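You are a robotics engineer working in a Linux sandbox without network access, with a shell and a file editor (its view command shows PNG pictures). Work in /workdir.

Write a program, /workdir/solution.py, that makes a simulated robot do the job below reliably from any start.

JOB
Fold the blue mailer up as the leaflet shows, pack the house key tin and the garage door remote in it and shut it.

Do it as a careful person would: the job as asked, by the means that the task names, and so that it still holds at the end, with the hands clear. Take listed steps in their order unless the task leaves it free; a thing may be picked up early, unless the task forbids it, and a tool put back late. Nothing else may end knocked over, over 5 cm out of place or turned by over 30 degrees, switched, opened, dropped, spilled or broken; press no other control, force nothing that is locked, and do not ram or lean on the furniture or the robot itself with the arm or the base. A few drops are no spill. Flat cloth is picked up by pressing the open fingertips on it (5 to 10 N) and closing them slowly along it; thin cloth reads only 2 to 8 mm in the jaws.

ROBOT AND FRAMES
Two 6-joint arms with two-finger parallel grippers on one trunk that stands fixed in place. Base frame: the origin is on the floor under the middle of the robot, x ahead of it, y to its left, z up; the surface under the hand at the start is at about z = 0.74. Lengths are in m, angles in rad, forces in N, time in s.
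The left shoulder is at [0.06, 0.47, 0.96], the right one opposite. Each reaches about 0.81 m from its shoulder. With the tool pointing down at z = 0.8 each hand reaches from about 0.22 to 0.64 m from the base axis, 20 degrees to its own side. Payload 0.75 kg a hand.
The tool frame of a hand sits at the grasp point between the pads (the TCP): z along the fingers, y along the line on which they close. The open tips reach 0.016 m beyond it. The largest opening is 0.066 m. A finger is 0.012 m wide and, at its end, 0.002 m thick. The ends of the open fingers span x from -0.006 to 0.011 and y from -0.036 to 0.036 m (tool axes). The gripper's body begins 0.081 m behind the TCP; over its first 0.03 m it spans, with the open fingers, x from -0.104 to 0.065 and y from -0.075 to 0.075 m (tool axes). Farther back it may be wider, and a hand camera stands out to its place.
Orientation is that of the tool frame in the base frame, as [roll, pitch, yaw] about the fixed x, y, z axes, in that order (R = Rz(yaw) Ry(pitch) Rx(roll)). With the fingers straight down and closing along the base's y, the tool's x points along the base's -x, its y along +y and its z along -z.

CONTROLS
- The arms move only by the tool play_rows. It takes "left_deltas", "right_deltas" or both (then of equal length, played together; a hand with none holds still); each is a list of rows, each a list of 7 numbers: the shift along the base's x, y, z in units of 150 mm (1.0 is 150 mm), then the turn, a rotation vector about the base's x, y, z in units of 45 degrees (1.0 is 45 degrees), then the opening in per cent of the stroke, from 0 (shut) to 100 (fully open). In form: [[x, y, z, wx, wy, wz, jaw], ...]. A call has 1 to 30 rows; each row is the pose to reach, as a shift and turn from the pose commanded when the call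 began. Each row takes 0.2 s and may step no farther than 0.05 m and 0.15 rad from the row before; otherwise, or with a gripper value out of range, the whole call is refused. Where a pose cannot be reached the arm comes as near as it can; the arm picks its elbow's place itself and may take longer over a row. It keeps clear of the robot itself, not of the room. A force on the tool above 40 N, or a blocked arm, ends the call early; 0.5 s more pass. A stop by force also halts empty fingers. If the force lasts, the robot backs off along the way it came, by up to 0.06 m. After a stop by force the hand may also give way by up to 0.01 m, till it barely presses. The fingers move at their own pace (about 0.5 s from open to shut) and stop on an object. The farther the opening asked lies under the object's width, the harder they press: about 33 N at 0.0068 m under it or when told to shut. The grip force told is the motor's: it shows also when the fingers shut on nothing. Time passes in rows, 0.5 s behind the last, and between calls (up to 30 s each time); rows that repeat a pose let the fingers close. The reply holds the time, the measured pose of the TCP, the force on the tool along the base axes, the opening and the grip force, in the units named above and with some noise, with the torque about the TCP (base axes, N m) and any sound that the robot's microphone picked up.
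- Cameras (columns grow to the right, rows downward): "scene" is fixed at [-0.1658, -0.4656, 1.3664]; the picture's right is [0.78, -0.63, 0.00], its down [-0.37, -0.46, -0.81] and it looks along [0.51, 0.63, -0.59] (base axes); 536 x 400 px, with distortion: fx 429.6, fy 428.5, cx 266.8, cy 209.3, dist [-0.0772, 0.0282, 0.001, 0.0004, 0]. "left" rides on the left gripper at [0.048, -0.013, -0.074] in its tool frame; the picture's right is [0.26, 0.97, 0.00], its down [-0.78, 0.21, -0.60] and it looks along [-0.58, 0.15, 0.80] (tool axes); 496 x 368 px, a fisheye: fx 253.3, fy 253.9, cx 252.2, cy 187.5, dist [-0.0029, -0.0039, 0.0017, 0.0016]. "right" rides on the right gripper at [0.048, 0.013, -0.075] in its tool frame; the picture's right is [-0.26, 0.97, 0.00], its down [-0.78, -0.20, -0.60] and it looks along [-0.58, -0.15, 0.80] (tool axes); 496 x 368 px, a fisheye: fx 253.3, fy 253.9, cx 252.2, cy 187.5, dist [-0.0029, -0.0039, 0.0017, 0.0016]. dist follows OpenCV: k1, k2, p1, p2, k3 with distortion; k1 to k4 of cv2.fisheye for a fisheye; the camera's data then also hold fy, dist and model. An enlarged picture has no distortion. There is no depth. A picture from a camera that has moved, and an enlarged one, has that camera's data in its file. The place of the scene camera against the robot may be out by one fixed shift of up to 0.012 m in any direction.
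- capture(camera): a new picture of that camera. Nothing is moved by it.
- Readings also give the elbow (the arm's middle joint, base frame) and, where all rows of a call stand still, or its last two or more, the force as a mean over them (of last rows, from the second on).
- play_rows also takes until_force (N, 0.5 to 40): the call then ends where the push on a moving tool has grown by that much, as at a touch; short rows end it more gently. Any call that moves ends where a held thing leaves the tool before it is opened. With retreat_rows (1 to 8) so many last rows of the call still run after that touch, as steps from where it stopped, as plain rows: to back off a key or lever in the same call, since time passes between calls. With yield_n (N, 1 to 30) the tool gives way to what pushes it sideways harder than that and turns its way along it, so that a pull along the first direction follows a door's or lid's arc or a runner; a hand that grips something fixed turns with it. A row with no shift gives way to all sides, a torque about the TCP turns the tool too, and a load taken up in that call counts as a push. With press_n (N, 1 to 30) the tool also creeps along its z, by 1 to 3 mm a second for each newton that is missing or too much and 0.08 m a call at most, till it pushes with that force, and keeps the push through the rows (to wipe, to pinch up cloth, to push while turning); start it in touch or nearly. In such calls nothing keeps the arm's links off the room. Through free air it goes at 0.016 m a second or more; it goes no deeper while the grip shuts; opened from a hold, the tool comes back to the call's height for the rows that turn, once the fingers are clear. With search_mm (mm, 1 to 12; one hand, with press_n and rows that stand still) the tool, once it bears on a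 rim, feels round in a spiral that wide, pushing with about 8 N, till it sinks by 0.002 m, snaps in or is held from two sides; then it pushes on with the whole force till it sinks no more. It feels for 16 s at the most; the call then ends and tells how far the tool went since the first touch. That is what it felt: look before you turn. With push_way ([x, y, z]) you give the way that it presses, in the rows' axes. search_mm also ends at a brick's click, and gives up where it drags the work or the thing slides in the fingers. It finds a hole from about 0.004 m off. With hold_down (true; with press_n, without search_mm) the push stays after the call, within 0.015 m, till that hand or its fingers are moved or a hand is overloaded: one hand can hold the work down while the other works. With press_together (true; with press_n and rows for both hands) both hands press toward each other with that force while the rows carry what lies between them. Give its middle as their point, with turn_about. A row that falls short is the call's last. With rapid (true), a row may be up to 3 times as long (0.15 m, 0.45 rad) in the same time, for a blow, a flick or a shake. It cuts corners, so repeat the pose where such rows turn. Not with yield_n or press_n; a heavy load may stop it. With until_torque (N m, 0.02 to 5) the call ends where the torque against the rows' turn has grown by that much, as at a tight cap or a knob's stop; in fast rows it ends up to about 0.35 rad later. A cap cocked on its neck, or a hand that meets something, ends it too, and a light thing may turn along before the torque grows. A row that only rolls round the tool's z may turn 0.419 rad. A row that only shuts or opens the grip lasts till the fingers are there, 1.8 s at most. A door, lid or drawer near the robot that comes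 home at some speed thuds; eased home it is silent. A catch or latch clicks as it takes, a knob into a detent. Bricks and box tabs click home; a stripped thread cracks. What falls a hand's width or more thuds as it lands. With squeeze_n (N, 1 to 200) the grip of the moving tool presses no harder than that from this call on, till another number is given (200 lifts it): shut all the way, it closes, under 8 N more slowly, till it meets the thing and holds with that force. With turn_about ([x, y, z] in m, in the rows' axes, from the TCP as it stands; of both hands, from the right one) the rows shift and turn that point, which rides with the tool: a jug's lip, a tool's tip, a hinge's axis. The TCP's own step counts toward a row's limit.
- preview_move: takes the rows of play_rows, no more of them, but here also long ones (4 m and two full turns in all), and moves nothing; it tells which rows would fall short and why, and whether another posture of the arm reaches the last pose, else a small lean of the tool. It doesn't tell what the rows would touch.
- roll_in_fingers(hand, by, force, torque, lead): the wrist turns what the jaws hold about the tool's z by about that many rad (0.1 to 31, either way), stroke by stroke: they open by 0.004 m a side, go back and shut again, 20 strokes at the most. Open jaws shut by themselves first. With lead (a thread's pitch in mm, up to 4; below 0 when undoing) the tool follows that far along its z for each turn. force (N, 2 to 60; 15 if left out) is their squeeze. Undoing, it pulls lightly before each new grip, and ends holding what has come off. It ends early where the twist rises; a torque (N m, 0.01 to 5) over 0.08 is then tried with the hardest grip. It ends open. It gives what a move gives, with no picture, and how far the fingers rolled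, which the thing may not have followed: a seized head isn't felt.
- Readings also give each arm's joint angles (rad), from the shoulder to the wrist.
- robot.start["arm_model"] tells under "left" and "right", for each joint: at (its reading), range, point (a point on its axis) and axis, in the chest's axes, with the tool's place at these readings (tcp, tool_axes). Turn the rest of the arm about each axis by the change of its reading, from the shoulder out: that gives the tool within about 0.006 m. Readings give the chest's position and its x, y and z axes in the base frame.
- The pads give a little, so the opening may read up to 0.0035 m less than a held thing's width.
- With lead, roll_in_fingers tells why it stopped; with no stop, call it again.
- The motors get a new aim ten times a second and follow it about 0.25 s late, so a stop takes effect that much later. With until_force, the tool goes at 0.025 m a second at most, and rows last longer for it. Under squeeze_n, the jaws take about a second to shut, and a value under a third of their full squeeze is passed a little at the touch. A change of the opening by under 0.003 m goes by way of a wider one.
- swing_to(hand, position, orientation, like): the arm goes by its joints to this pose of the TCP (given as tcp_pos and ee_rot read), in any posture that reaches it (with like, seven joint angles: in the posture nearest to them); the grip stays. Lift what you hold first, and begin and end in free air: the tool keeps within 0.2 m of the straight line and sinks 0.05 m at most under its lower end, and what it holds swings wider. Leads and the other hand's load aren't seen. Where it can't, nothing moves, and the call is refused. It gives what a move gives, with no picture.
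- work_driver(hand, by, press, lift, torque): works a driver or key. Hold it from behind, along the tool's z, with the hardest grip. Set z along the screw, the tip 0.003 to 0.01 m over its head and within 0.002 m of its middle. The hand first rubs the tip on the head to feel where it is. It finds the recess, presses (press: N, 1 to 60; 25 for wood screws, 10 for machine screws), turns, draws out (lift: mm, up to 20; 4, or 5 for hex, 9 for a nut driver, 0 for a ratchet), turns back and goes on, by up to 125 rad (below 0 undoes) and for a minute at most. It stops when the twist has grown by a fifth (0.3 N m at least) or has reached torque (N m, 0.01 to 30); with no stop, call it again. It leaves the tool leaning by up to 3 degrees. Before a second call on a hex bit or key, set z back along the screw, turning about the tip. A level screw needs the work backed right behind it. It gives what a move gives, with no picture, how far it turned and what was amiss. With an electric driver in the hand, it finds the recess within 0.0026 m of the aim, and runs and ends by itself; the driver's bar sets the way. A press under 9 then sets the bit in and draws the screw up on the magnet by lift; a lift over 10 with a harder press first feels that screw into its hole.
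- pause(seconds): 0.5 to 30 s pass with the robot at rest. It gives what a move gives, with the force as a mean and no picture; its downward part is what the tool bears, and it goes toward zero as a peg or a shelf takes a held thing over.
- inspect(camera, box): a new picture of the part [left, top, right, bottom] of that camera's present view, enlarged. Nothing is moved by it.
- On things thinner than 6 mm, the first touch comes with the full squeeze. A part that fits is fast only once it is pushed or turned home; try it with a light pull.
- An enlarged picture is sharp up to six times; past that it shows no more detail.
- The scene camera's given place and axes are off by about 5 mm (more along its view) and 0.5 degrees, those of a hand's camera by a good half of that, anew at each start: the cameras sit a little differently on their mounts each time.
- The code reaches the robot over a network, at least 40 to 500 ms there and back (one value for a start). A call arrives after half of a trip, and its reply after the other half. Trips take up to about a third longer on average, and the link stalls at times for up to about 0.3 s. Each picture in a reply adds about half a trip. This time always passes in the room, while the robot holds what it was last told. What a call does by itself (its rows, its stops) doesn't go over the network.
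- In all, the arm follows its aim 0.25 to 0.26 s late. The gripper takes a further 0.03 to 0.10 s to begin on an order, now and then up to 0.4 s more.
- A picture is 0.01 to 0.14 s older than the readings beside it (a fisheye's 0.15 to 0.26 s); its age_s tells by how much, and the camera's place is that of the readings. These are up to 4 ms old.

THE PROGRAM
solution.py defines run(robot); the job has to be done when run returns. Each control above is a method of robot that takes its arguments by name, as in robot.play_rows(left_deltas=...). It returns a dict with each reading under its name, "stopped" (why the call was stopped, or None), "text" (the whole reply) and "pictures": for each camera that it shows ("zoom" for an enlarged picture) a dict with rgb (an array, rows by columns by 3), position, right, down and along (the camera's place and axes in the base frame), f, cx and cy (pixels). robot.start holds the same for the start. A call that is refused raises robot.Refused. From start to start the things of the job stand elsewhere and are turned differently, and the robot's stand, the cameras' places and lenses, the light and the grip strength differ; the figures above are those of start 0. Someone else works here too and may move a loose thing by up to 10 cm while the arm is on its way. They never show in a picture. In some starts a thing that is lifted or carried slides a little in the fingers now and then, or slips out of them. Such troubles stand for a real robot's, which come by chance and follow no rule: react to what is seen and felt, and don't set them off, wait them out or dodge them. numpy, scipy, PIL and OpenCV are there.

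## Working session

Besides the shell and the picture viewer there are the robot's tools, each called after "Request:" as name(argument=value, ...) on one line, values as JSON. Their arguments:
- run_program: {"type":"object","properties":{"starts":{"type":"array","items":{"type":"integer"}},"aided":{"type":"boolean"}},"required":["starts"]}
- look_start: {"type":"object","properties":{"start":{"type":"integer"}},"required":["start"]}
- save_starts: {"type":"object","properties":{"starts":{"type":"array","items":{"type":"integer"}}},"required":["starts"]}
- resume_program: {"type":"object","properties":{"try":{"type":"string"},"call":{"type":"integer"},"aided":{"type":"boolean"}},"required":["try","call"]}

Start 0 reads:
t: 0.0
left_tcp_pos: [0.4716, 0.2993, 0.9777]
left_ee_rot: [3.135, -0.01, 3.14]
left_ft_force: [-0.3, -1.4, -0.2]
left_moment: [-0.02, -0.04, 0.02]
left_finger_gap: 0.0662
left_finger_force: 0.0
left_joint angles: [0.394, 0.323, 0.0, 1.407, -0.002, 1.422, 0.393]
left_elbow: [0.1986, 0.4105, 1.2236]
right_tcp_pos: [0.342, -0.0889, 1.0289]
right_ee_rot: [-3.131, -0.009, 3.142]
right_ft_force: [0.0, 0.6, 0.0]
right_moment: [0.0, -0.02, -0.03]
right_finger_gap: 0.066
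right_finger_force: 0.0
right_joint angles: [0.934, 0.422, 0.0, 1.084, 0.0, 1.649, 0.932]
right_elbow: [0.165, -0.326, 1.2087]
chest position: [0.0001, 0.0, 0.9601]
chest axes: [[1.0, 0.0, 0.0], [0.0, 1.0, 0.0], [0.0, 0.0, 1.0]]
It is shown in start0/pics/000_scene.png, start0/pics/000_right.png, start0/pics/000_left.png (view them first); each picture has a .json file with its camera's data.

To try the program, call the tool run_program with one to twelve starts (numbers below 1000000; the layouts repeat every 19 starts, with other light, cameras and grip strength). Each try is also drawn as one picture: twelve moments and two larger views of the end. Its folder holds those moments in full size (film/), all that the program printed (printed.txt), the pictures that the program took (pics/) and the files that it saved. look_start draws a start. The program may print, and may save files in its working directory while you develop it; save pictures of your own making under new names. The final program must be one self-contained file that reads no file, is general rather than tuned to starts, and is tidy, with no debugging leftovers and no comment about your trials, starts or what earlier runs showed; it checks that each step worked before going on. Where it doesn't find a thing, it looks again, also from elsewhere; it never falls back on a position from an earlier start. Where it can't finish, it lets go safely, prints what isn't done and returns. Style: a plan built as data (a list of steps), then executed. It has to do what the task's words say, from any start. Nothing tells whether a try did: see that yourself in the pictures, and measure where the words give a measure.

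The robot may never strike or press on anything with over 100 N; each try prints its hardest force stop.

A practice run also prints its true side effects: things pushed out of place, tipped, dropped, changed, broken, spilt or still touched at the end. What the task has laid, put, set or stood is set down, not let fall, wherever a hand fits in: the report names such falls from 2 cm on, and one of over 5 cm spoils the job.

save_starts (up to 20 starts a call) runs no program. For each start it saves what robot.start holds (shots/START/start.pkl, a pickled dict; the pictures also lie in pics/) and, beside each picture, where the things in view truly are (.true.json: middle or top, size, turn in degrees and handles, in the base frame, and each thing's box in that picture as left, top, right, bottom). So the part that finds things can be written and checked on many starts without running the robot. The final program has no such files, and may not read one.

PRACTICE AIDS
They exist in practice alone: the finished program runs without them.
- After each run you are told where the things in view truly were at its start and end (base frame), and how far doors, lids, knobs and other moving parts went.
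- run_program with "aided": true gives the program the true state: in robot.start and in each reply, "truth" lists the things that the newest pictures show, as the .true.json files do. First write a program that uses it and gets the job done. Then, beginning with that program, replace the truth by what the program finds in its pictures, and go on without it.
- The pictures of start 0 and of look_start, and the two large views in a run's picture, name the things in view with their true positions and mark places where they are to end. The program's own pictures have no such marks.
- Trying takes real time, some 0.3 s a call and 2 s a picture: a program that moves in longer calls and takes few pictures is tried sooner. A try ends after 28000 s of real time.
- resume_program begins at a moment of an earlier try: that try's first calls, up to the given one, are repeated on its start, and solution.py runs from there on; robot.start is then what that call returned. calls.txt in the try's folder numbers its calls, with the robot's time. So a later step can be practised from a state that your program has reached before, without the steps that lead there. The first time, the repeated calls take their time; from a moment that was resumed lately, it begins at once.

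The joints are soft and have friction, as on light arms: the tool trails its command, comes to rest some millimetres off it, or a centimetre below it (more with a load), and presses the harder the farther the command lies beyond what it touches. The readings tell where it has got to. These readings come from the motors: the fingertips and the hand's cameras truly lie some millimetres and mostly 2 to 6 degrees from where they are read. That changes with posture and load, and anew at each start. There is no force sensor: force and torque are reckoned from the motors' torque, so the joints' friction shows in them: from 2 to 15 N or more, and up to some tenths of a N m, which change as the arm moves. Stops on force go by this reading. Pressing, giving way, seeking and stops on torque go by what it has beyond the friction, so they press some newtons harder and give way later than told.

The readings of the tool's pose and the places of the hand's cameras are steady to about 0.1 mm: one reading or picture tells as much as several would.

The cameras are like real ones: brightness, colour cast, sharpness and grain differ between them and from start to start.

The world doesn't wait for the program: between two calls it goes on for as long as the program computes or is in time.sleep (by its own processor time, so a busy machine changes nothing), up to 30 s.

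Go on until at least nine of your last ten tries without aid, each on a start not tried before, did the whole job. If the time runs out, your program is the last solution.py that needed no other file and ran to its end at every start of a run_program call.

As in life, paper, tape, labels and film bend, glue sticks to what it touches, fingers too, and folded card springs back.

```bash
cd /workdir; ls -laR . | head -50; cat start0/pics/*.json
```

```text
.:
total 16
drwxr-xr-x  4 agent agent 4096 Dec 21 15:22 .
drwxr-xr-x 22 root  root  4096 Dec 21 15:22 ..
drwxr-xr-x  2 agent agent 4096 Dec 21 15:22 pics
drwxr-xr-x  3 agent agent 4096 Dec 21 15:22 start0

./pics:
total 8
drwxr-xr-x 2 agent agent 4096 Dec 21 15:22 .
drwxr-xr-x 4 agent agent 4096 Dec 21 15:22 ..

./start0:
total 12
drwxr-xr-x 3 agent agent 4096 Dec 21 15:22 .
drwxr-xr-x 4 agent agent 4096 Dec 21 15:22 ..
drwxr-xr-x 2 agent agent 4096 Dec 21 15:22 pics

./start0/pics:
total 788
drwxr-xr-x 2 agent agent   4096 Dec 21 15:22 .
drwxr-xr-x 3 agent agent   4096 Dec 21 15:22 ..
-rw-r--r-- 1 agent agent    274 Jan  1  1970 000_left.json
-rw-r--r-- 1 agent agent 229854 Jan  1  1970 000_left.png
-rw-r--r-- 1 agent agent    273 Jan  1  1970 000_right.json
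-rw-r--r-- 1 agent agent 260179 Jan  1  1970 000_right.png
-rw-r--r-- 1 agent agent    276 Jan  1  1970 000_scene.json
-rw-r--r-- 1 agent agent 287610 Jan  1  1970 000_scene.png
{"position": [0.4249, 0.285, 1.0525], "right": [-0.2556, 0.9667, 0.0097], "down": [0.7809, 0.2005, 0.5917], "along": [0.5701, 0.1588, -0.8061], "f": 253.3, "cx": 252.2, "cy": 187.5, "fy": 253.9, "dist": [-0.0029, -0.0039, 0.0017, 0.0016], "model": "fisheye", "age_s": 0.241}{"position": [0.294, -0.0752, 1.1048], "right": [0.2546, 0.967, -0.0103], "down": [0.78, -0.199, 0.5934], "along": [0.5717, -0.1591, -0.8049], "f": 253.3, "cx": 252.2, "cy": 187.5, "fy": 253.9, "dist": [-0.0029, -0.0039, 0.0017, 0.0016], "model": "fisheye", "age_s": 0.223}{"position": [-0.1658, -0.4656, 1.3664], "right": [0.7768, -0.6297, 0.0], "down": [-0.3709, -0.4575, -0.8081], "along": [0.5089, 0.6278, -0.589], "f": 429.6, "cx": 266.8, "cy": 209.3, "fy": 428.5, "dist": [-0.0772, 0.0282, 0.001, 0.0004, 0], "model": "radial", "age_s": 0.065}
```

View /workdir/start0/pics/000_scene.png

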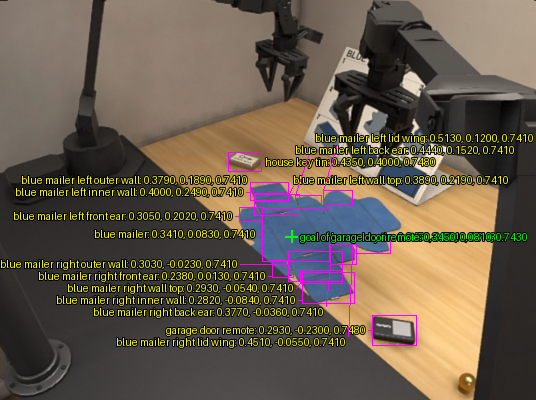

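View /workdir/start0/pics/000_right.png

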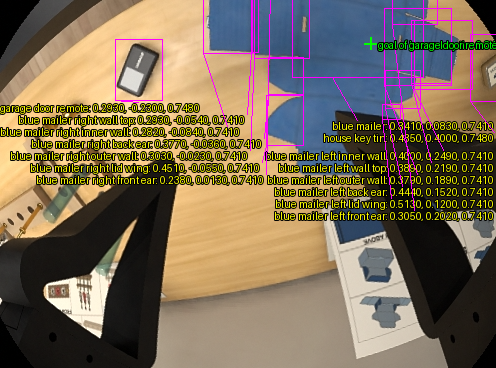

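View /workdir/start0/pics/000_left.png

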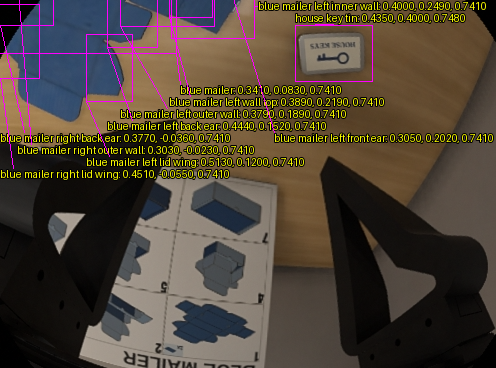

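Request:
save_starts(starts=[0,1,2,3,4,5,6,7,8,9,10,11,12,13,14,15,16,17,18])

```text
shots/0: start.pkl, pics/000_scene.true.json, pics/000_right.true.json, pics/000_left.true.json
shots/1: start.pkl, pics/000_scene.true.json, pics/000_right.true.json, pics/000_left.true.json
shots/2: start.pkl, pics/000_scene.true.json, pics/000_right.true.json, pics/000_left.true.json
shots/3: start.pkl, pics/000_scene.true.json, pics/000_right.true.json, pics/000_left.true.json
shots/4: start.pkl, pics/000_scene.true.json, pics/000_right.true.json, pics/000_left.true.json
shots/5: start.pkl, pics/000_scene.true.json, pics/000_right.true.json, pics/000_left.true.json
shots/6: start.pkl, pics/000_scene.true.json, pics/000_right.true.json, pics/000_left.true.json
shots/7: start.pkl, pics/000_scene.true.json, pics/000_right.true.json, pics/000_left.true.json
shots/8: start.pkl, pics/000_scene.true.json, pics/000_right.true.json, pics/000_left.true.json
shots/9: start.pkl, pics/000_scene.true.json, pics/000_right.true.json, pics/000_left.true.json
shots/10: start.pkl, pics/000_scene.true.json, pics/000_right.true.json, pics/000_left.true.json
shots/11: start.pkl, pics/000_scene.true.json, pics/000_right.true.json, pics/000_left.true.json
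shots/12: start.pkl, pics/000_scene.true.json, pics/000_right.true.json, pics/000_left.true.json
shots/13: start.pkl, pics/000_scene.true.json, pics/000_right.true.json, pics/000_left.true.json
shots/14: start.pkl, pics/000_scene.true.json, pics/000_right.true.json, pics/000_left.true.json
shots/15: start.pkl, pics/000_scene.true.json, pics/000_right.true.json, pics/000_left.true.json
shots/16: start.pkl, pics/000_scene.true.json, pics/000_right.true.json, pics/000_left.true.json
shots/17: start.pkl, pics/000_scene.true.json, pics/000_right.true.json, pics/000_left.true.json
shots/18: start.pkl, pics/000_scene.true.json, pics/000_right.true.json, pics/000_left.true.json
```

```bash
cd /workdir; ls -R shots | head -40; cat shots/0/pics/*scene*.true.json; nproc; free -g; python3 -c "import cv2, scipy, numpy; print(cv2.__version__, scipy.__version__, numpy.__version__)"; pip list 2>/dev/null | head -80
```

```text
shots:
0
1
10
11
12
13
14
15
16
17
18
2
3
4
5
6
7
8
9

shots/0:
pics
start.pkl

shots/0/pics:
000_left.json
000_left.png
000_left.true.json
000_right.json
000_right.png
000_right.true.json
000_scene.json
000_scene.png
000_scene.true.json

shots/1:
pics
start.pkl

{"time_s": 0.0, "things": [{"name": "blue mailer", "centre": [0.341, 0.083, 0.741], "size": [0.166, 0.093, 0.003], "yaw": -110.0, "tilt": 0, "foot_top_z": [0.74, 0.743], "box": [262, 208, 329, 261]}, {"name": "house key tin", "centre": [0.435, 0.4, 0.748], "size": [0.082, 0.05, 0.016], "yaw": -69.0, "tilt": 0, "foot_top_z": [0.74, 0.756], "box": [228, 152, 261, 171]}, {"name": "blue mailer inside", "top": [0.345, 0.081, 0.743], "size": [0.122, 0.066], "yaw": -110.0}, {"name": "garage door remote", "centre": [0.293, -0.23, 0.748], "size": [0.072, 0.044, 0.016], "yaw": 130.0, "tilt": 0, "foot_top_z": [0.74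, 0.756], "box": [372, 315, 416, 345]}, {"name": "blue mailer left inner wall", "centre": [0.4, 0.249, 0.741], "handles": [[0.407, 0.268, 0.741]], "moves": "turns", "axis": [0.94, -0.33, 0.0], "pivot": [0.391, 0.222, 0.741], "now": -0.0, "shut_open": [90.0, 0.0], "box": [250, 182, 288, 200]}, {"name": "blue mailer left wall top", "centre": [0.389, 0.219, 0.741], "moves": "turns", "axis": [0.94, -0.33, 0.0], "pivot": [0.388, 0.216, 0.741], "now": -0.0, "shut_open": [90.0, 0.0], "box": [255, 193, 289, 201]}, {"name": "blue mailer left outer wall", "centre": [0.379, 0.189, 0.741], "moves": "turns", "axis": [0.94, -0.33, 0.0], "pivot": [0.369, 0.161, 0.741], "now": -0.0, "shut_open": [90.0, 0.0], "box": [254, 194, 299, 215]}, {"name": "blue mailer left back ear", "centre": [0.444, 0.152, 0.741], "handles": [[0.445, 0.167, 0.741]], "moves": "turns", "axis": [0.94, -0.33, 0.0], "pivot": [0.44, 0.132, 0.741], "now": 0.0, "shut_open": [90.0, 0.0], "box": [295, 195, 321, 208]}, {"name": "blue mailer right wall top", "centre": [0.293, -0.054, 0.741], "moves": "turns", "axis": [-0.94, 0.33, 0.0], "pivot": [0.294, -0.051, 0.741], "now": -0.0, "shut_open": [90.0, 0.0], "box": [300, 270, 342, 283]}, {"name": "blue mailer right inner wall", "centre": [0.282, -0.084, 0.741], "handles": [[0.275, -0.103, 0.741]], "moves": "turns", "axis": [-0.94, 0.33, 0.0], "pivot": [0.292, -0.057, 0.741], "now": -0.0, "shut_open": [90.0, 0.0], "box": [302, 272, 354, 303]}, {"name": "blue mailer right back ear", "centre": [0.377, -0.036, 0.741], "handles": [[0.369, -0.049, 0.741]], "moves": "turns", "axis": [-0.94, 0.33, 0.0], "pivot": [0.386, -0.018, 0.741], "now": 0.0, "shut_open": [90.0, 0.0], "box": [330, 244, 356, 264]}, {"name": "blue mailer right outer wall", "centre": [0.303, -0.023, 0.741], "moves":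 "turns", "axis": [-0.94, 0.33, 0.0], "pivot": [0.313, 0.004, 0.741], "now": -0.0, "shut_open": [90.0, 0.0], "box": [288, 251, 342, 281]}, {"name": "blue mailer left lid wing", "centre": [0.513, 0.12, 0.741], "handles": [[0.528, 0.136, 0.741]], "moves": "turns", "axis": [0.94, -0.33, 0.0], "pivot": [0.504, 0.101, 0.741], "now": 0.0, "shut_open": [90.0, 0.0], "box": [323, 190, 352, 205]}, {"name": "blue mailer left front ear", "centre": [0.305, 0.202, 0.741], "handles": [[0.313, 0.214, 0.741]], "moves": "turns", "axis": [0.94, -0.33, 0.0], "pivot": [0.296, 0.183, 0.741], "now": -0.0, "shut_open": [90.0, 0.0], "box": [239, 207, 262, 221]}, {"name": "blue mailer right lid wing", "centre": [0.451, -0.055, 0.741], "handles": [[0.452, -0.077, 0.741]], "moves": "turns", "axis": [-0.94, 0.33, 0.0], "pivot": [0.456, -0.035, 0.741], "now": 0.0, "shut_open": [90.0, 0.0], "box": [352, 234, 390, 253]}, {"name": "blue mailer right front ear", "centre": [0.238, 0.013, 0.741], "handles": [[0.237, -0.002, 0.741]], "moves": "turns", "axis": [-0.94, 0.33, 0.0], "pivot": [0.242, 0.033, 0.741], "now": -0.0, "shut_open": [90.0, 0.0], "box": [272, 260, 293, 277]}]}2
               total        used        free      shared  buff/cache   available
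Mem:               3           0           3           0           0           3
Swap:              0           0           0
4.12.0 1.16.1 2.3.5
```

```bash
cd /workdir; python3 -c "
import pickle, json, numpy as np
s=pickle.load(open('shots/0/start.pkl','rb'))
for k,v in s.items():
    if k=='pictures':
        for c,p in v.items(): print(c,{a:(b.shape if a=='rgb' else b) for a,b in p.items()})
    else: print(k,':',v)
for i in range(19):
    names={}
    for c in ['scene','left','right']:
        for t in json.load(open(f'shots/{i}/pics/000_{c}.true.json'))['things']:
            names[t['name']]=t
    s=pickle.load(open(f'shots/{i}/start.pkl','rb'))
    print(i, s['left_tcp_pos'], s['right_tcp_pos'], s['pictures']['scene']['position'], s.get('chest position'))
    for n,t in names.items():
        if 'mailer ' in n and 'inside' not in n: continue
        print('   ',n,t.get('centre',t.get('top')),t.get('size'),t.get('yaw'))
"
python3 -c "
from PIL import Image
ims=[Image.open(f'/workdir/shots/{i}/pics/000_scene.png') for i in range(19)]
W,H=ims[0].size
for k,(a,b) in enumerate([(0,9),(9,19)]):
    M=Image.new('RGB',(W*3,H*((b-a+2)//3)))
    for j,im in enumerate(ims[a:b]): M.paste(im,((j%3)*W,(j//3)*H))
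    M.save(f'/workdir/pics/m{k}.png')
"
```

```text
stopped : None
text : t: 0.0
left_tcp_pos: [0.4716, 0.2993, 0.9777]
left_ee_rot: [3.135, -0.01, 3.14]
left_ft_force: [-0.3, -1.4, -0.2]
left_moment: [-0.02, -0.04, 0.02]
left_finger_gap: 0.0662
left_finger_force: 0.0
left_joint angles: [0.394, 0.323, 0.0, 1.407, -0.002, 1.422, 0.393]
left_elbow: [0.1986, 0.4105, 1.2236]
right_tcp_pos: [0.342, -0.0889, 1.0289]
right_ee_rot: [-3.131, -0.009, 3.142]
right_ft_force: [0.0, 0.6, 0.0]
right_moment: [0.0, -0.02, -0.03]
right_finger_gap: 0.066
right_finger_force: 0.0
right_joint angles: [0.934, 0.422, 0.0, 1.084, 0.0, 1.649, 0.932]
right_elbow: [0.165, -0.326, 1.2087]
chest position: [0.0001, 0.0, 0.9601]
chest axes: [[1.0, 0.0, 0.0], [0.0, 1.0, 0.0], [0.0, 0.0, 1.0]]
t : 0.0
left_tcp_pos : [0.4716, 0.2993, 0.9777]
left_ee_rot : [3.135, -0.01, 3.14]
left_ft_force : [-0.3, -1.4, -0.2]
left_moment : [-0.02, -0.04, 0.02]
left_finger_gap : 0.0662
left_finger_force : 0.0
left_joint angles : [0.394, 0.323, 0.0, 1.407, -0.002, 1.422, 0.393]
left_elbow : [0.1986, 0.4105, 1.2236]
right_tcp_pos : [0.342, -0.0889, 1.0289]
right_ee_rot : [-3.131, -0.009, 3.142]
right_ft_force : [0.0, 0.6, 0.0]
right_moment : [0.0, -0.02, -0.03]
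right_finger_gap : 0.066
right_finger_force : 0.0
right_joint angles : [0.934, 0.422, 0.0, 1.084, 0.0, 1.649, 0.932]
right_elbow : [0.165, -0.326, 1.2087]
chest position : [0.0001, 0.0, 0.9601]
chest axes : [[1.0, 0.0, 0.0], [0.0, 1.0, 0.0], [0.0, 0.0, 1.0]]
scene {'position': array([-0.1658, -0.4656,  1.3664]), 'right': array([ 0.7768, -0.6297,  0.    ]), 'down': array([-0.3709, -0.4575, -0.8081]), 'along': array([ 0.5089,  0.6278, -0.589 ]), 'f': 429.6, 'cx': 266.8, 'cy': 209.3, 'fy': 428.5, 'dist': array([-0.0772,  0.0282,  0.001 ,  0.0004,  0.    ]), 'model': 'radial', 'age_s': 0.065, 'rgb': (400, 536, 3)}
right {'position': array([ 0.294 , -0.0752,  1.1048]), 'right': array([ 0.2546,  0.967 , -0.0103]), 'down': array([ 0.78  , -0.199 ,  0.5934]), 'along': array([ 0.5717, -0.1591, -0.8049]), 'f': 253.3, 'cx': 252.2, 'cy': 187.5, 'fy': 253.9, 'dist': array([-0.0029, -0.0039,  0.0017,  0.0016]), 'model': 'fisheye', 'age_s': 0.223, 'rgb': (368, 496, 3)}
left {'position': array([0.4249, 0.285 , 1.0525]), 'right': array([-0.2556,  0.9667,  0.0097]), 'down': array([0.7809, 0.2005, 0.5917]), 'along': array([ 0.5701,  0.1588, -0.8061]), 'f': 253.3, 'cx': 252.2, 'cy': 187.5, 'fy': 253.9, 'dist': array([-0.0029, -0.0039,  0.0017,  0.0016]), 'model': 'fisheye', 'age_s': 0.241, 'rgb': (368, 496, 3)}
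arm_model : {'left': {'at': [0.39392, 0.32358, 0.0, 1.40743, -0.00192, 1.42262, 0.39235], 'range': [[-3.05433, 3.05433], [-1.81514, 1.22173], [0.0, 0.0], [0.03491, 3.10669], [-3.05433, 3.05433], [-1.8326, 2.19911], [-3.05433, 3.05433]], 'point': [[0.06, 0.47, -0.048], [0.06, 0.47, 0.0], [0.06, 0.47, 0.0], [0.2002, 0.4117, 0.2655], [0.3826, 0.3359, 0.2336], [0.4737, 0.298, 0.2176], [0.4726, 0.2987, 0.1128]], 'axis': [[0.0, 0.0, -1.0], [0.3838, 0.9234, 0.0], [0.0, 0.0, 0.0], [0.3838, 0.9234, 0.0], [-0.9116, 0.3789, 0.1597], [0.3841, 0.9233, 0.0019], [0.0105, -0.0064, 0.9999]], 'slides': [False, False, False, False, False, False, False], 'tcp': [0.4717, 0.2993, 0.0179], 'tool_axes': [[-1.0, 0.001, 0.0097], [0.0011, 1.0, 0.0064], [-0.0097, 0.0064, -0.9999]]}, 'right': {'at': [0.9334, 0.42272, 0.0, 1.08315, 0.0007, 1.64969, 0.93201], 'range': [[-3.05433, 3.05433], [-1.81514, 1.22173], [0.0, 0.0], [0.03491, 3.10669], [-3.05433, 3.05433], [-1.8326, 2.19911], [-3.05433, 3.05433]], 'point': [[0.06, -0.47, -0.0481], [0.06, -0.47, 0.0], [0.06, -0.47, 0.0], [0.1656, -0.3275, 0.2492], [0.2843, -0.1671, 0.2621], [0.3437, -0.0869, 0.2686], [0.3428, -0.088, 0.1639]], 'axis': [[0.0, 0.0, 1.0], [-0.8036, 0.5952, 0.0], [0.0, 0.0, 0.0], [-0.8036, 0.5952, 0.0], [0.5939, 0.8019, 0.0649], [-0.8036, 0.5951, 0.0006], [-0.0088, -0.0108, -0.9999]], 'slides': [False, False, False, False, False, False, False], 'tcp': [0.3421, -0.089, 0.0689], 'tool_axes': [[-1.0, -0.0006, 0.008], [-0.0007, 0.9999, -0.0108], [-0.008, -0.0108, -0.9999]]}}
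0 [0.4716, 0.2993, 0.9777] [0.342, -0.0889, 1.0289] [-0.1658 -0.4656  1.3664] [0.0001, 0.0, 0.9601]
    blue mailer [0.341, 0.083, 0.741] [0.166, 0.093, 0.003] -110.0
    house key tin [0.435, 0.4, 0.748] [0.082, 0.05, 0.016] -69.0
    blue mailer inside [0.345, 0.081, 0.743] [0.122, 0.066] -110.0
    garage door remote [0.293, -0.23, 0.748] [0.072, 0.044, 0.016] 130.0
1 [0.393, 0.2333, 1.0324] [0.3346, -0.1153, 1.03] [ 0.2262 -0.613   1.4602] [0.0001, -0.0, 0.96]
    blue mailer [0.414, 0.057, 0.742] [0.166, 0.093, 0.003] -152.0
    house key tin [0.474, 0.298, 0.748] [0.082, 0.05, 0.016] 161.0
    blue mailer inside [0.416, 0.053, 0.743] [0.122, 0.066] -152.0
    garage door remote [0.366, -0.28, 0.748] [0.072, 0.044, 0.016] -37.0
2 [0.4162, 0.3626, 1.0018] [0.3487, -0.0583, 0.996] [-0.3935 -0.6652  2.1747] [-0.0001, 0.0001, 0.9598]
    blue mailer [0.394, 0.107, 0.741] [0.166, 0.093, 0.003] -54.0
    house key tin [0.391, 0.442, 0.748] [0.082, 0.05, 0.016] -40.0
    blue mailer inside [0.397, 0.109, 0.743] [0.122, 0.066] -54.0
    garage door remote [0.477, -0.295, 0.748] [0.072, 0.044, 0.016] 120.0
3 [0.3218, 0.1486, 1.0218] [0.2833, -0.0608, 1.0324] [0.2215 0.5024 1.6103] [0.0001, 0.0, 0.9601]
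    blue mailer [0.362, 0.052, 0.741] [0.166, 0.093, 0.003] -116.0
    house key tin [0.369, 0.321, 0.748] [0.082, 0.05, 0.016] -155.0
    blue mailer inside [0.366, 0.05, 0.743] [0.122, 0.066] -116.0
    garage door remote [0.376, -0.262, 0.748] [0.072, 0.044, 0.016] 91.0
4 [0.3676, 0.2002, 1.0261] [0.3845, -0.1646, 0.9749] [ 0.2683 -0.6662  1.3655] [-0.0, 0.0001, 0.9599]
    blue mailer [0.388, -0.001, 0.742] [0.166, 0.093, 0.003] -45.0
    house key tin [0.447, 0.299, 0.748] [0.082, 0.05, 0.016] 156.0
    blue mailer inside [0.391, 0.002, 0.743] [0.122, 0.066] -45.0
    garage door remote [0.399, -0.26, 0.748] [0.072, 0.044, 0.016] -177.0
5 [0.3644, 0.2608, 1.0455] [0.2894, -0.0114, 1.0119] [-0.2877 -0.8033  2.1024] [-0.0001, 0.0, 0.9598]
    blue mailer [0.311, 0.112, 0.741] [0.166, 0.093, 0.003] -76.0
    house key tin [0.419, 0.461, 0.748] [0.082, 0.05, 0.016] 177.0
    blue mailer inside [0.315, 0.113, 0.743] [0.122, 0.066] -76.0
    garage door remote [0.348, -0.242, 0.748] [0.072, 0.044, 0.016] 40.0
6 [0.3809, 0.2664, 1.0339] [0.3526, -0.0267, 0.9669] [0.1347 0.1953 1.728 ] [0.0, 0.0002, 0.96]
    blue mailer [0.411, 0.11, 0.741] [0.166, 0.093, 0.003] -69.0
    house key tin [0.483, 0.463, 0.748] [0.082, 0.05, 0.016] 179.0
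    blue mailer inside [0.415, 0.111, 0.743] [0.122, 0.066] -69.0
    garage door remote [0.527, -0.255, 0.748] [0.072, 0.044, 0.016] 33.0
7 [0.4492, 0.3375, 1.0202] [0.3359, -0.1121, 0.9815] [-0.1967  0.3318  1.3707] [0.0001, -0.0, 0.9602]
    blue mailer [0.357, 0.106, 0.742] [0.166, 0.093, 0.003] -113.0
    house key tin [0.491, 0.293, 0.75] [0.082, 0.05, 0.016] -102.0
    blue mailer inside [0.361, 0.104, 0.743] [0.122, 0.066] -113.0
    garage door remote [0.457, -0.238, 0.748] [0.072, 0.044, 0.016] 4.0
8 [0.3813, 0.2988, 0.9892] [0.2822, -0.0687, 1.0727] [ 0.1378 -0.1636  2.0419] [-0.0001, 0.0, 0.9599]
    blue mailer [0.422, 0.102, 0.741] [0.166, 0.093, 0.003] -66.0
    house key tin [0.505, 0.338, 0.748] [0.082, 0.05, 0.016] 42.0
    blue mailer inside [0.426, 0.104, 0.743] [0.122, 0.066] -66.0
    garage door remote [0.447, -0.245, 0.748] [0.072, 0.044, 0.016] 59.0
9 [0.3817, 0.2934, 1.0072] [0.3523, -0.0327, 0.9962] [-0.3577 -0.997   1.8675] [0.0001, 0.0, 0.9598]
    blue mailer [0.345, 0.101, 0.741] [0.166, 0.093, 0.003] -62.0
    house key tin [0.365, 0.396, 0.748] [0.082, 0.05, 0.016] -152.0
    blue mailer inside [0.348, 0.103, 0.743] [0.122, 0.066] -62.0
    garage door remote [0.459, -0.233, 0.748] [0.072, 0.044, 0.016] -95.0
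10 [0.3849, 0.2461, 1.0379] [0.2876, -0.0357, 1.0628] [-0.3969 -0.6047  2.1899] [0.0, 0.0001, 0.96]
    blue mailer [0.409, 0.117, 0.742] [0.166, 0.093, 0.003] -93.0
    house key tin [0.368, 0.359, 0.75] [0.082, 0.05, 0.016] -38.0
    blue mailer inside [0.413, 0.116, 0.743] [0.122, 0.066] -93.0
    garage door remote [0.395, -0.259, 0.748] [0.072, 0.044, 0.016] 34.0
11 [0.3061, 0.1783, 1.0648] [0.3429, -0.0875, 0.9714] [ 0.2004 -0.0947  1.7241] [0.0, -0.0001, 0.9599]
    blue mailer [0.37, 0.053, 0.741] [0.166, 0.093, 0.003] -97.0
    house key tin [0.443, 0.358, 0.748] [0.082, 0.05, 0.016] 157.0
    blue mailer inside [0.373, 0.052, 0.743] [0.122, 0.066] -97.0
    garage door remote [0.381, -0.262, 0.748] [0.072, 0.044, 0.016] -5.0
12 [0.3815, 0.172, 0.9961] [0.3288, -0.1314, 1.0117] [ 0.1636 -0.679   1.3388] [0.0001, 0.0001, 0.9601]
    blue mailer [0.37, 0.03, 0.741] [0.166, 0.093, 0.003] -69.0
    house key tin [0.396, 0.36, 0.748] [0.082, 0.05, 0.016] -164.0
    blue mailer inside [0.374, 0.031, 0.743] [0.122, 0.066] -69.0
    garage door remote [0.354, -0.279, 0.748] [0.072, 0.044, 0.016] 49.0
13 [0.4325, 0.309, 1.0276] [0.3474, -0.0626, 0.9725] [0.1986 0.1094 1.7254] [-0.0001, -0.0, 0.9601]
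    blue mailer [0.433, 0.089, 0.742] [0.166, 0.093, 0.003] -54.0
    house key tin [0.436, 0.322, 0.748] [0.082, 0.05, 0.016] 135.0
    blue mailer inside [0.437, 0.091, 0.743] [0.122, 0.066] -54.0
    garage door remote [0.429, -0.267, 0.748] [0.072, 0.044, 0.016] -106.0
14 [0.443, 0.3273, 1.0137] [0.2902, -0.0053, 1.0501] [-0.068  -0.5956  1.8653] [-0.0, -0.0001, 0.9599]
    blue mailer [0.412, 0.165, 0.742] [0.166, 0.093, 0.003] -74.0
    house key tin [0.389, 0.427, 0.748] [0.082, 0.05, 0.016] 95.0
    blue mailer inside [0.416, 0.167, 0.743] [0.122, 0.066] -74.0
    garage door remote [0.373, -0.275, 0.748] [0.072, 0.044, 0.016] -129.0
15 [0.3582, 0.2159, 1.0226] [0.3374, -0.1071, 1.0066] [ 0.2338 -0.0593  1.7497] [0.0, 0.0002, 0.96]
    blue mailer [0.392, 0.038, 0.741] [0.166, 0.093, 0.003] -72.0
    house key tin [0.394, 0.427, 0.748] [0.082, 0.05, 0.016] -29.0
    blue mailer inside [0.396, 0.039, 0.743] [0.122, 0.066] -72.0
    garage door remote [0.449, -0.241, 0.748] [0.072, 0.044, 0.016] -80.0
16 [0.3551, 0.2203, 0.9895] [0.3462, -0.0721, 0.9939] [0.2242 0.5085 1.6088] [-0.0, 0.0003, 0.9599]
    blue mailer [0.407, 0.115, 0.742] [0.166, 0.093, 0.003] -139.0
    house key tin [0.452, 0.313, 0.748] [0.082, 0.05, 0.016] -60.0
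    blue mailer inside [0.409, 0.112, 0.743] [0.122, 0.066] -139.0
    garage door remote [0.322, -0.259, 0.748] [0.072, 0.044, 0.016] -159.0
17 [0.3777, 0.1803, 0.9888] [0.2786, -0.08, 1.0643] [ 0.2669 -0.7444  1.3492] [-0.0, 0.0001, 0.9601]
    blue mailer [0.387, 0.031, 0.741] [0.166, 0.093, 0.003] -63.0
    house key tin [0.507, 0.364, 0.748] [0.082, 0.05, 0.016] -81.0
    blue mailer inside [0.391, 0.033, 0.743] [0.122, 0.066] -63.0
    garage door remote [0.357, -0.316, 0.748] [0.072, 0.044, 0.016] 147.0
18 [0.3569, 0.2181, 1.0639] [0.3963, -0.1313, 0.9661] [-0.1292 -0.5065  1.8474] [0.0001, -0.0002, 0.96]
    blue mailer [0.418, 0.03, 0.741] [0.166, 0.093, 0.003] -66.0
    house key tin [0.368, 0.341, 0.748] [0.082, 0.05, 0.016] 126.0
    blue mailer inside [0.422, 0.031, 0.743] [0.122, 0.066] -66.0
    garage door remote [0.382, -0.226, 0.748] [0.072, 0.044, 0.016] 14.0
```

View /workdir/pics/m0.png

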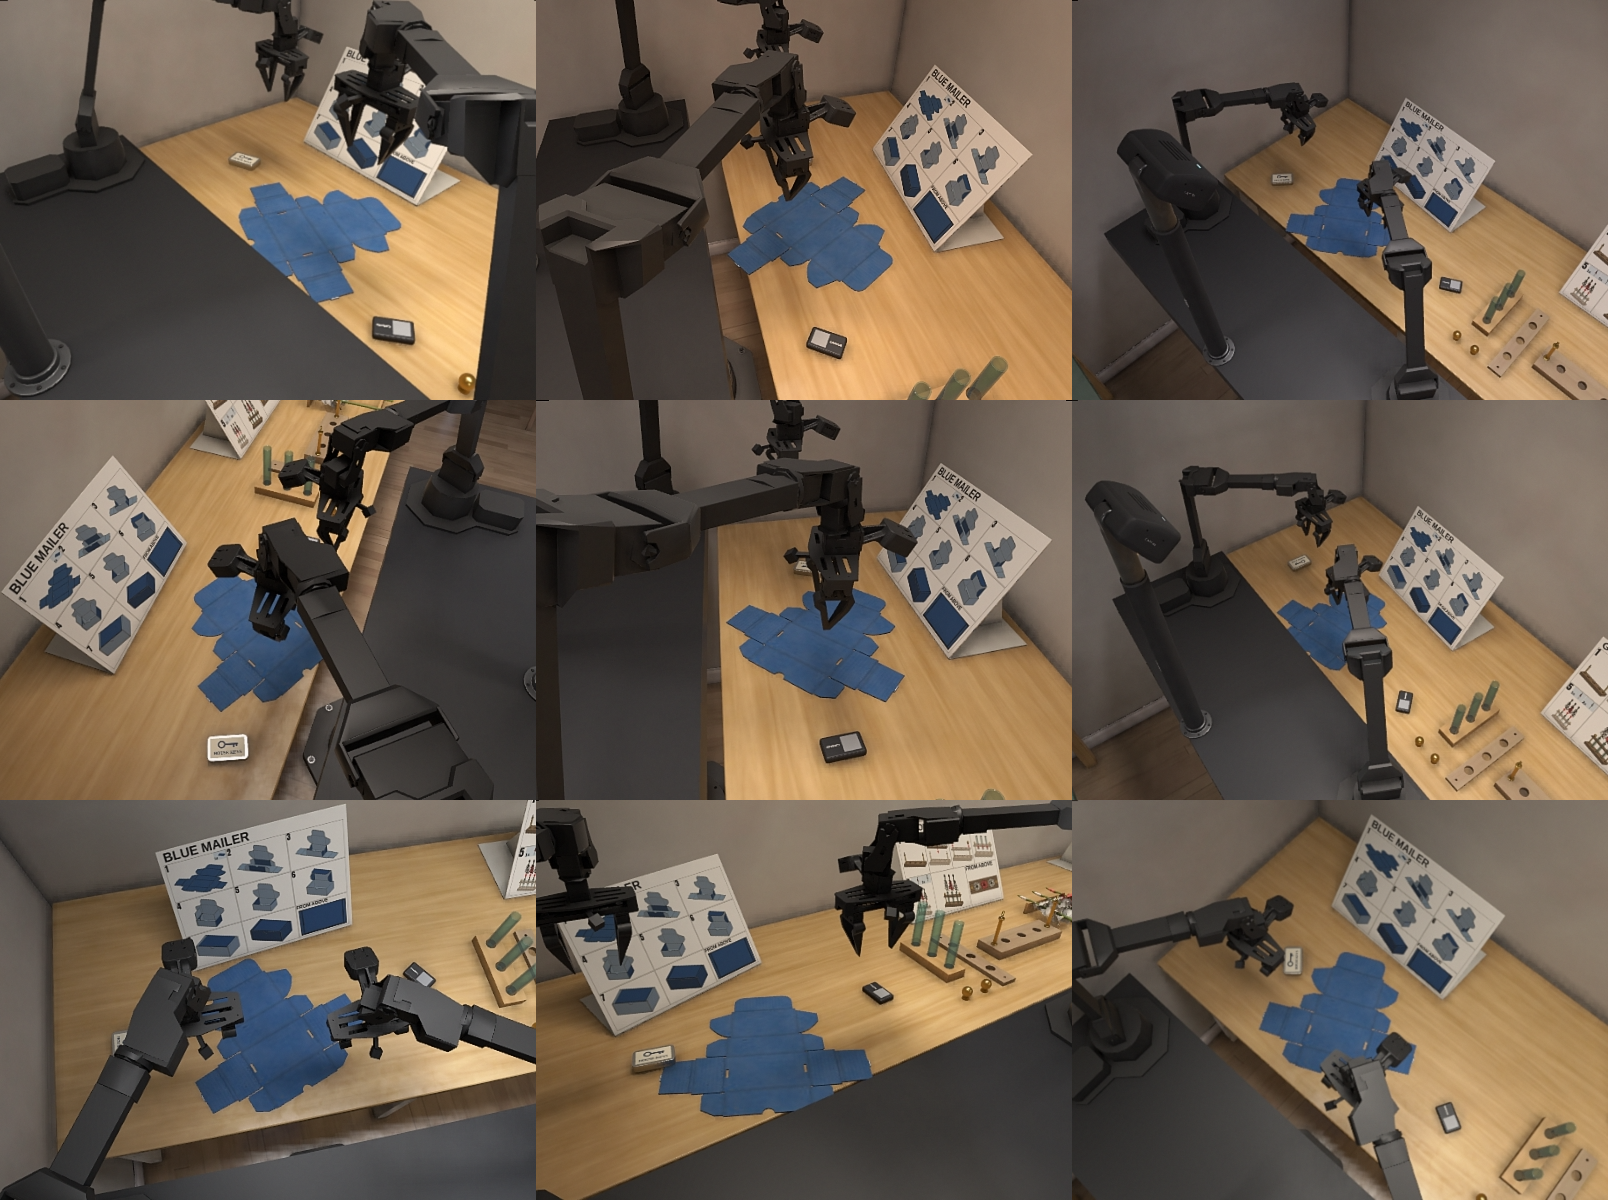

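View /workdir/pics/m1.png

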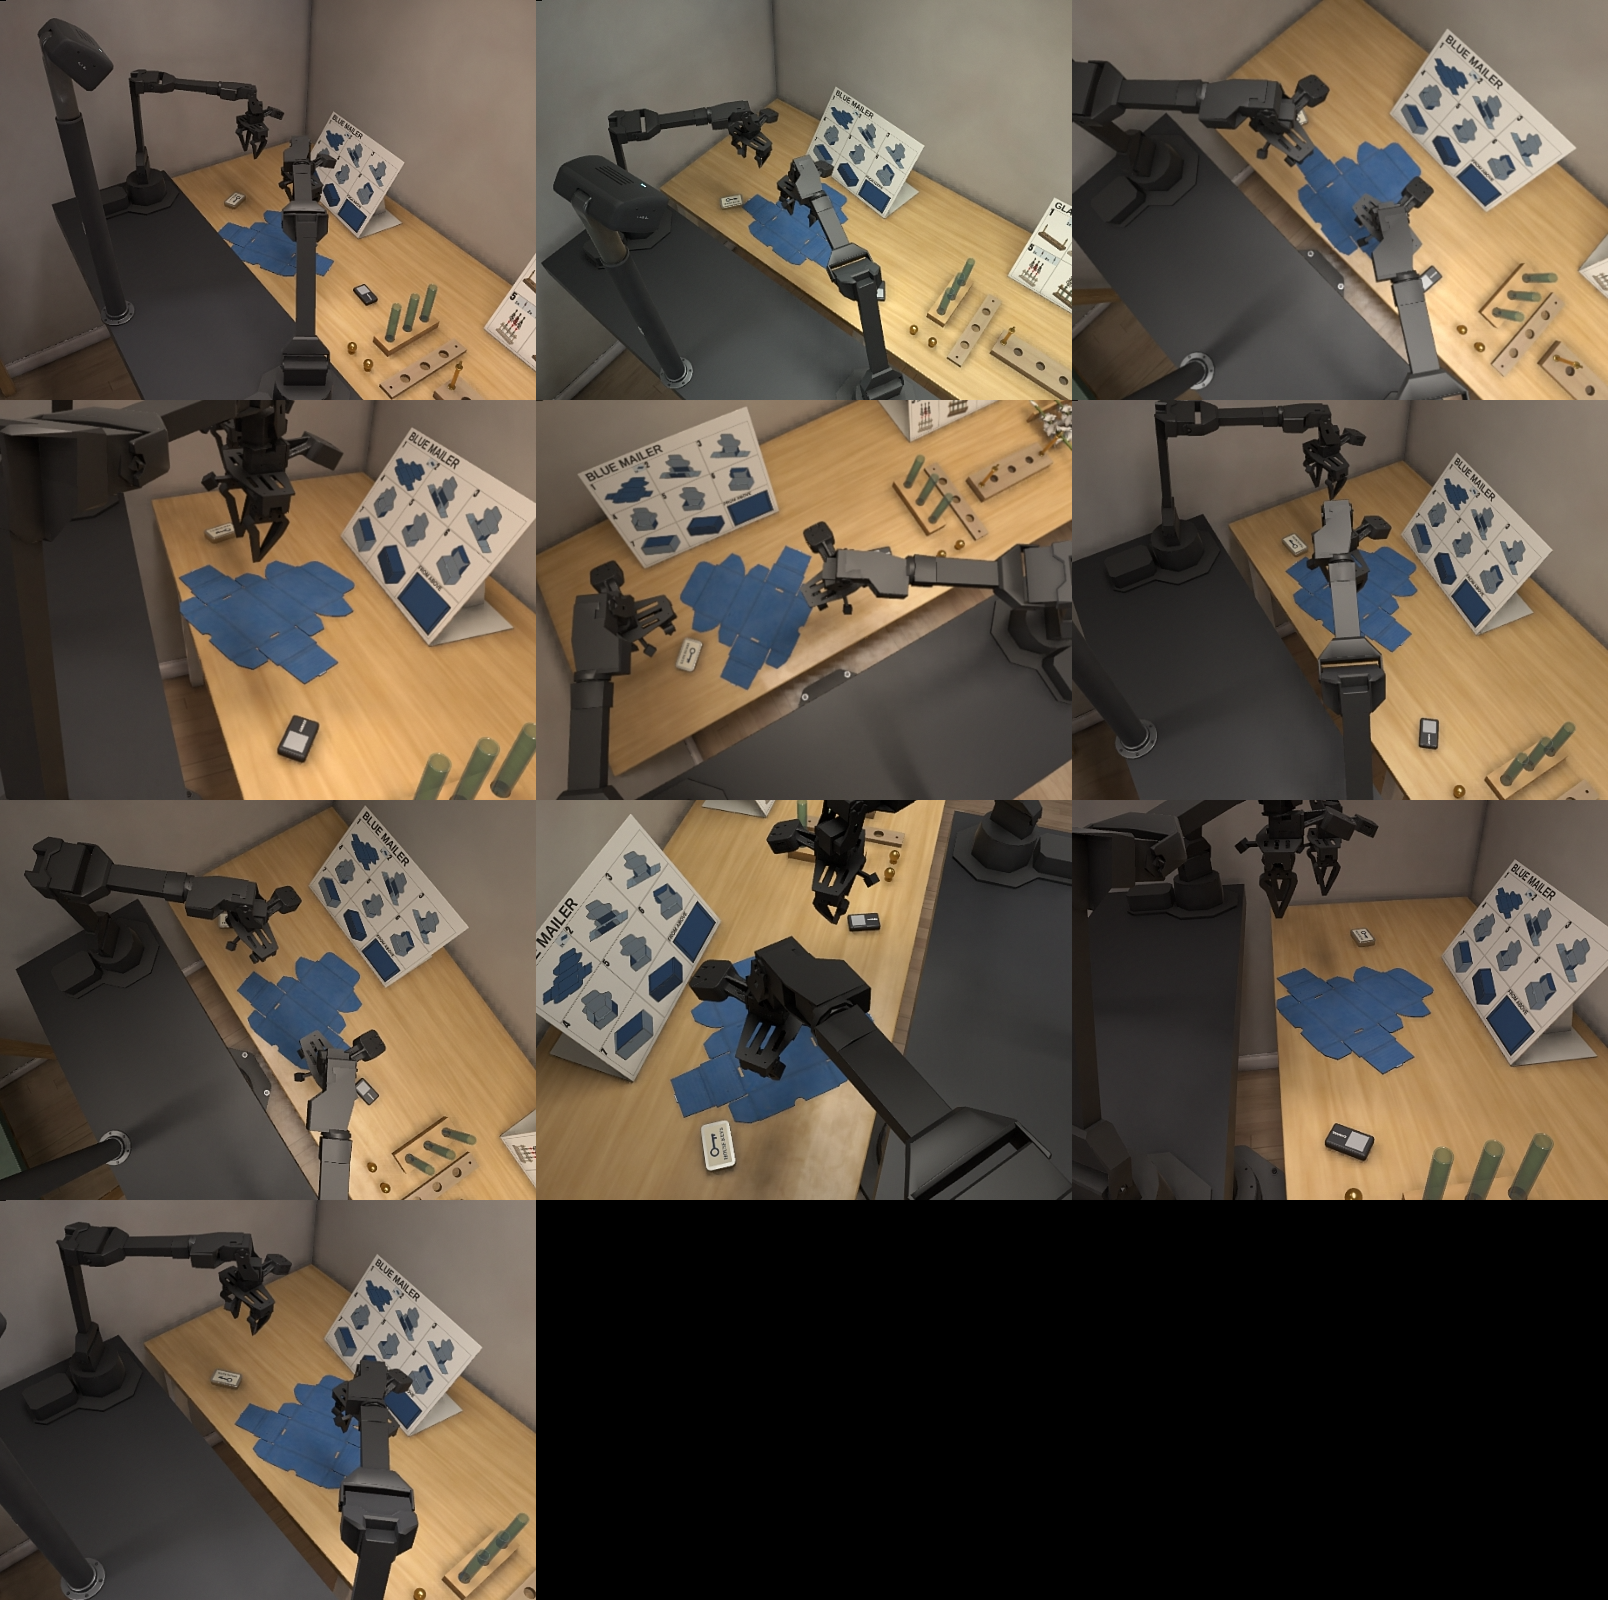

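```bash
cd /workdir; cat > solution.py <<'EOF'
import numpy as np, json
from PIL import Image
def run(robot):
    print(json.dumps(robot.start.get('truth'), default=str))
    # move hands aside
    L=[[0,0.2*(i+1)/6*1.0/0.15*0.9,0,0,0,0,100] for i in range(6)]
    R=[[0,-0.25*(i+1)/6/0.15,0,0,0,0,100] for i in range(6)]
    r=robot.play_rows(left_deltas=L,right_deltas=R)
    print(r['text']); print(r['pictures'].keys())
    r=robot.capture(camera='scene')
    for k,b in enumerate([[150,0,360,170],[150,40,250,115],[215,25,305,95],[270,10,360,80],[165,75,255,145],[220,65,310,135],[275,50,365,120],[175,110,265,180],[230,95,320,165],[280,80,370,150],[180,150,370,320]]):
        r=robot.inspect(camera='scene',box=b)
        z=r['pictures']['zoom']
        print(z['rgb'].shape,{a:b for a,b in z.items() if a!='rgb'})
        Image.fromarray(z['rgb']).save(f'z{k}.png')
    print(r['text'])
EOF
```

```text
(no output)
```

Request:
run_program(starts=[6], aided=true)

```text
start 6: the program ran to its end; ended at 5 s after 13 calls; force stops 0; side effects: none; picture: runs/002_start6/film.png
truly, at the start (base frame, m): blue mailer middle [0.411, 0.11, 0.741], turned -69.0 degrees; house key tin middle [0.483, 0.463, 0.748], turned 179.0 degrees; blue mailer inside top [0.415, 0.111, 0.743], turned -69.0 degrees; garage door remote middle [0.527, -0.255, 0.748], turned 33.0 degrees; blue mailer right front ear middle [0.378, -0.01, 0.741], turned to -0.0 degrees (shut 90.0, open 0.0); blue mailer right outer wall middle [0.452, 0.005, 0.741], turned to -0.0 degrees (shut 90.0, open 0.0); blue mailer front wall middle [0.341, 0.083, 0.741], turned to 0.0 degrees (shut 90.0, open 0.0); blue mailer right wall top middle [0.463, -0.025, 0.741], turned to -0.0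 degrees (shut 90.0, open 0.0); blue mailer right inner wall middle [0.474, -0.055, 0.741], turned to -0.0 degrees (shut 90.0, open 0.0); blue mailer right back ear middle [0.516, 0.043, 0.741], turned to 0.0 degrees (shut 90.0, open 0.0); blue mailer left wall top middle [0.36, 0.245, 0.741], turned to -0.0 degrees (shut 90.0, open 0.0); blue mailer left inner wall middle [0.348, 0.275, 0.741], turned to -0.0 degrees (shut 90.0, open 0.0); blue mailer left outer wall middle [0.371, 0.215, 0.741], turned to -0.0 degrees (shut 90.0, open 0.0); blue mailer left back ear middle [0.445, 0.23, 0.741], turned to 0.0 degrees (shut 90.0, open 0.0); blue mailer left front ear middle [0.307, 0.177, 0.741], turned to -0.0 degrees (shut 90.0, open 0.0); blue mailer back wall middle [0.482, 0.137, 0.741], turned to -0.0 degrees (shut 90.0, open 0.0)
truly, at the end (base frame, m): blue mailer middle [0.411, 0.11, 0.741], turned -69.0 degrees; house key tin middle [0.483, 0.463, 0.748], turned 179.0 degrees; blue mailer inside top [0.415, 0.111, 0.743], turned -69.0 degrees; garage door remote middle [0.527, -0.255, 0.748], turned 33.0 degrees; tube vase middle [0.445, -0.455, 0.818], turned -90.0 degrees; ball knob middle [0.345, -0.42, 0.757], turned -90.0 degrees; tube vase middle [0.51, -0.455, 0.818], turned -90.0 degrees; ball knob middle [0.345, -0.485, 0.757], turned -90.0 degrees; tube holder middle [0.51, -0.455, 0.753], turned -90.0 degrees; tube vase middle [0.575, -0.455, 0.818], turned -90.0 degrees; blue mailer left inner wall middle [0.348, 0.275, 0.741], turned to -0.0 degrees (shut 90.0, open 0.0); blue mailer right inner wall middle [0.474, -0.055, 0.741], turned to -0.0 degrees (shut 90.0, open 0.0); blue mailer right front ear middle [0.378, -0.01, 0.741], turned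 to -0.0 degrees (shut 90.0, open 0.0); blue mailer left wall top middle [0.36, 0.245, 0.741], turned to -0.0 degrees (shut 90.0, open 0.0); blue mailer right wall top middle [0.463, -0.025, 0.741], turned to -0.0 degrees (shut 90.0, open 0.0); blue mailer left back ear middle [0.445, 0.23, 0.741], turned to 0.0 degrees (shut 90.0, open 0.0)
truly, parts that move: blue mailer right front ear turns from 90 (shut) to 0 (open) degrees: -0 at the start, -0 to -0 on the way, -0 at the end; blue mailer right outer wall turns from 90 (shut) to 0 (open) degrees: -0 at the start, -0 to -0 on the way, -0 at the end; blue mailer front wall turns from 90 (shut) to 0 (open) degrees: 0 at the start, 0 to 0 on the way, 0 at the end; blue mailer right wall top turns from 90 (shut) to 0 (open) degrees: -0 at the start, -0 to -0 on the way, -0 at the end; blue mailer right inner wall turns from 90 (shut) to 0 (open) degrees: -0 at the start, -0 to -0 on the way, -0 at the end; blue mailer right back ear turns from 90 (shut) to 0 (open) degrees: 0 at the start, 0 to 0 on the way, 0 at the end; blue mailer left wall top turns from 90 (shut) to 0 (open) degrees: -0 at the start, -0 to -0 on the way, -0 at the end; blue mailer left inner wall turns from 90 (shut) to 0 (open) degrees: -0 at the start, -0 to -0 on the way, -0 at the end
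.1347, 0.1953, 1.728 ]), 'right': array([-0.1851, -0.9827,  0.    ]), 'down': array([-0.9147,  0.1723, -0.3656]), 'along': array([ 0.3593, -0.0677, -0.9308]), 'f': 2288.3, 'cx': 613.0, 'cy': 878.7, 'age_s': 0.08}
(396, 536, 3) {'position': array([0.1347, 0.1953, 1.728 ]), 'right': array([-0.1851, -0.9827,  0.    ]), 'down': array([-0.9147,  0.1723, -0.3656]), 'along': array([ 0.3593, -0.0677, -0.9308]), 'f': 2458.5, 'cx': 305.8, 'cy': 1025.6, 'age_s': 0.093}
(396, 536, 3) {'position': array([0.1347, 0.1953, 1.728 ]), 'right': array([-0.1851, -0.9827,  0.    ]), 'down': array([-0.9147,  0.1723, -0.3656]), 'along': array([ 0.3593, -0.0677, -0.9308]), 'f': 2434.7, 'cx': 2.5, 'cy': 1102.7, 'age_s': 0.089}
(396, 536, 3) {'position': array([0.1347, 0.1953, 1.728 ]), 'right': array([-0.1851, -0.9827,  0.    ]), 'down': array([-0.9147,  0.1723, -0.3656]), 'along': array([ 0.3593, -0.0677, -0.9308]), 'f': 2482.7, 'cx': 584.8, 'cy': 752.1, 'age_s': 0.073}
(396, 536, 3) {'position': array([0.1347, 0.1953, 1.728 ]), 'right': array([-0.1851, -0.9827,  0.    ]), 'down': array([-0.9147,  0.1723, -0.3656]), 'along': array([ 0.3593, -0.0677, -0.9308]), 'f': 2488.9, 'cx': 278.2, 'cy': 808.7, 'age_s': 0.103}
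(396, 536, 3) {'position': array([0.1347, 0.1953, 1.728 ]), 'right': array([-0.1851, -0.9827,  0.    ]), 'down': array([-0.9147,  0.1723, -0.3656]), 'along': array([ 0.3593, -0.0677, -0.9308]), 'f': 2464.6, 'cx': -27.4, 'cy': 887.9, 'age_s': 0.066}
(396, 536, 3) {'position': array([0.1347, 0.1953, 1.728 ]), 'right': array([-0.1851, -0.9827,  0.    ]), 'down': array([-0.9147,  0.1723, -0.3656]), 'along': array([ 0.3593, -0.0677, -0.9308]), 'f': 2507.5, 'cx': 530.6, 'cy': 559.3, 'age_s': 0.126}
(396, 536, 3) {'position': array([0.1347, 0.1953, 1.728 ]), 'right': array([-0.1851, -0.9827,  0.    ]), 'down': array([-0.9147,  0.1723, -0.3656]), 'along': array([ 0.3593, -0.0677, -0.9308]), 'f': 2507.5, 'cx': 221.9, 'cy': 643.5, 'age_s': 0.092}
(396, 536, 3) {'position': array([0.1347, 0.1953, 1.728 ]), 'right': array([-0.1851, -0.9827,  0.    ]), 'down': array([-0.9147,  0.1723, -0.3656]), 'along': array([ 0.3593, -0.0677, -0.9308]), 'f': 2485.8, 'cx': -57.0, 'cy': 724.8, 'age_s': 0.095}
(396, 536, 3) {'position': array([0.1347, 0.1953, 1.728 ]), 'right': array([-0.1851, -0.9827,  0.    ]), 'down': array([-0.9147,  0.1723, -0.3656]), 'along': array([ 0.3593, -0.0677, -0.9308]), 'f': 1036.5, 'cx': 248.9, 'cy': 137.8, 'age_s': 0.078}
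2.30 times; it has an f, cx and cy of its own
```

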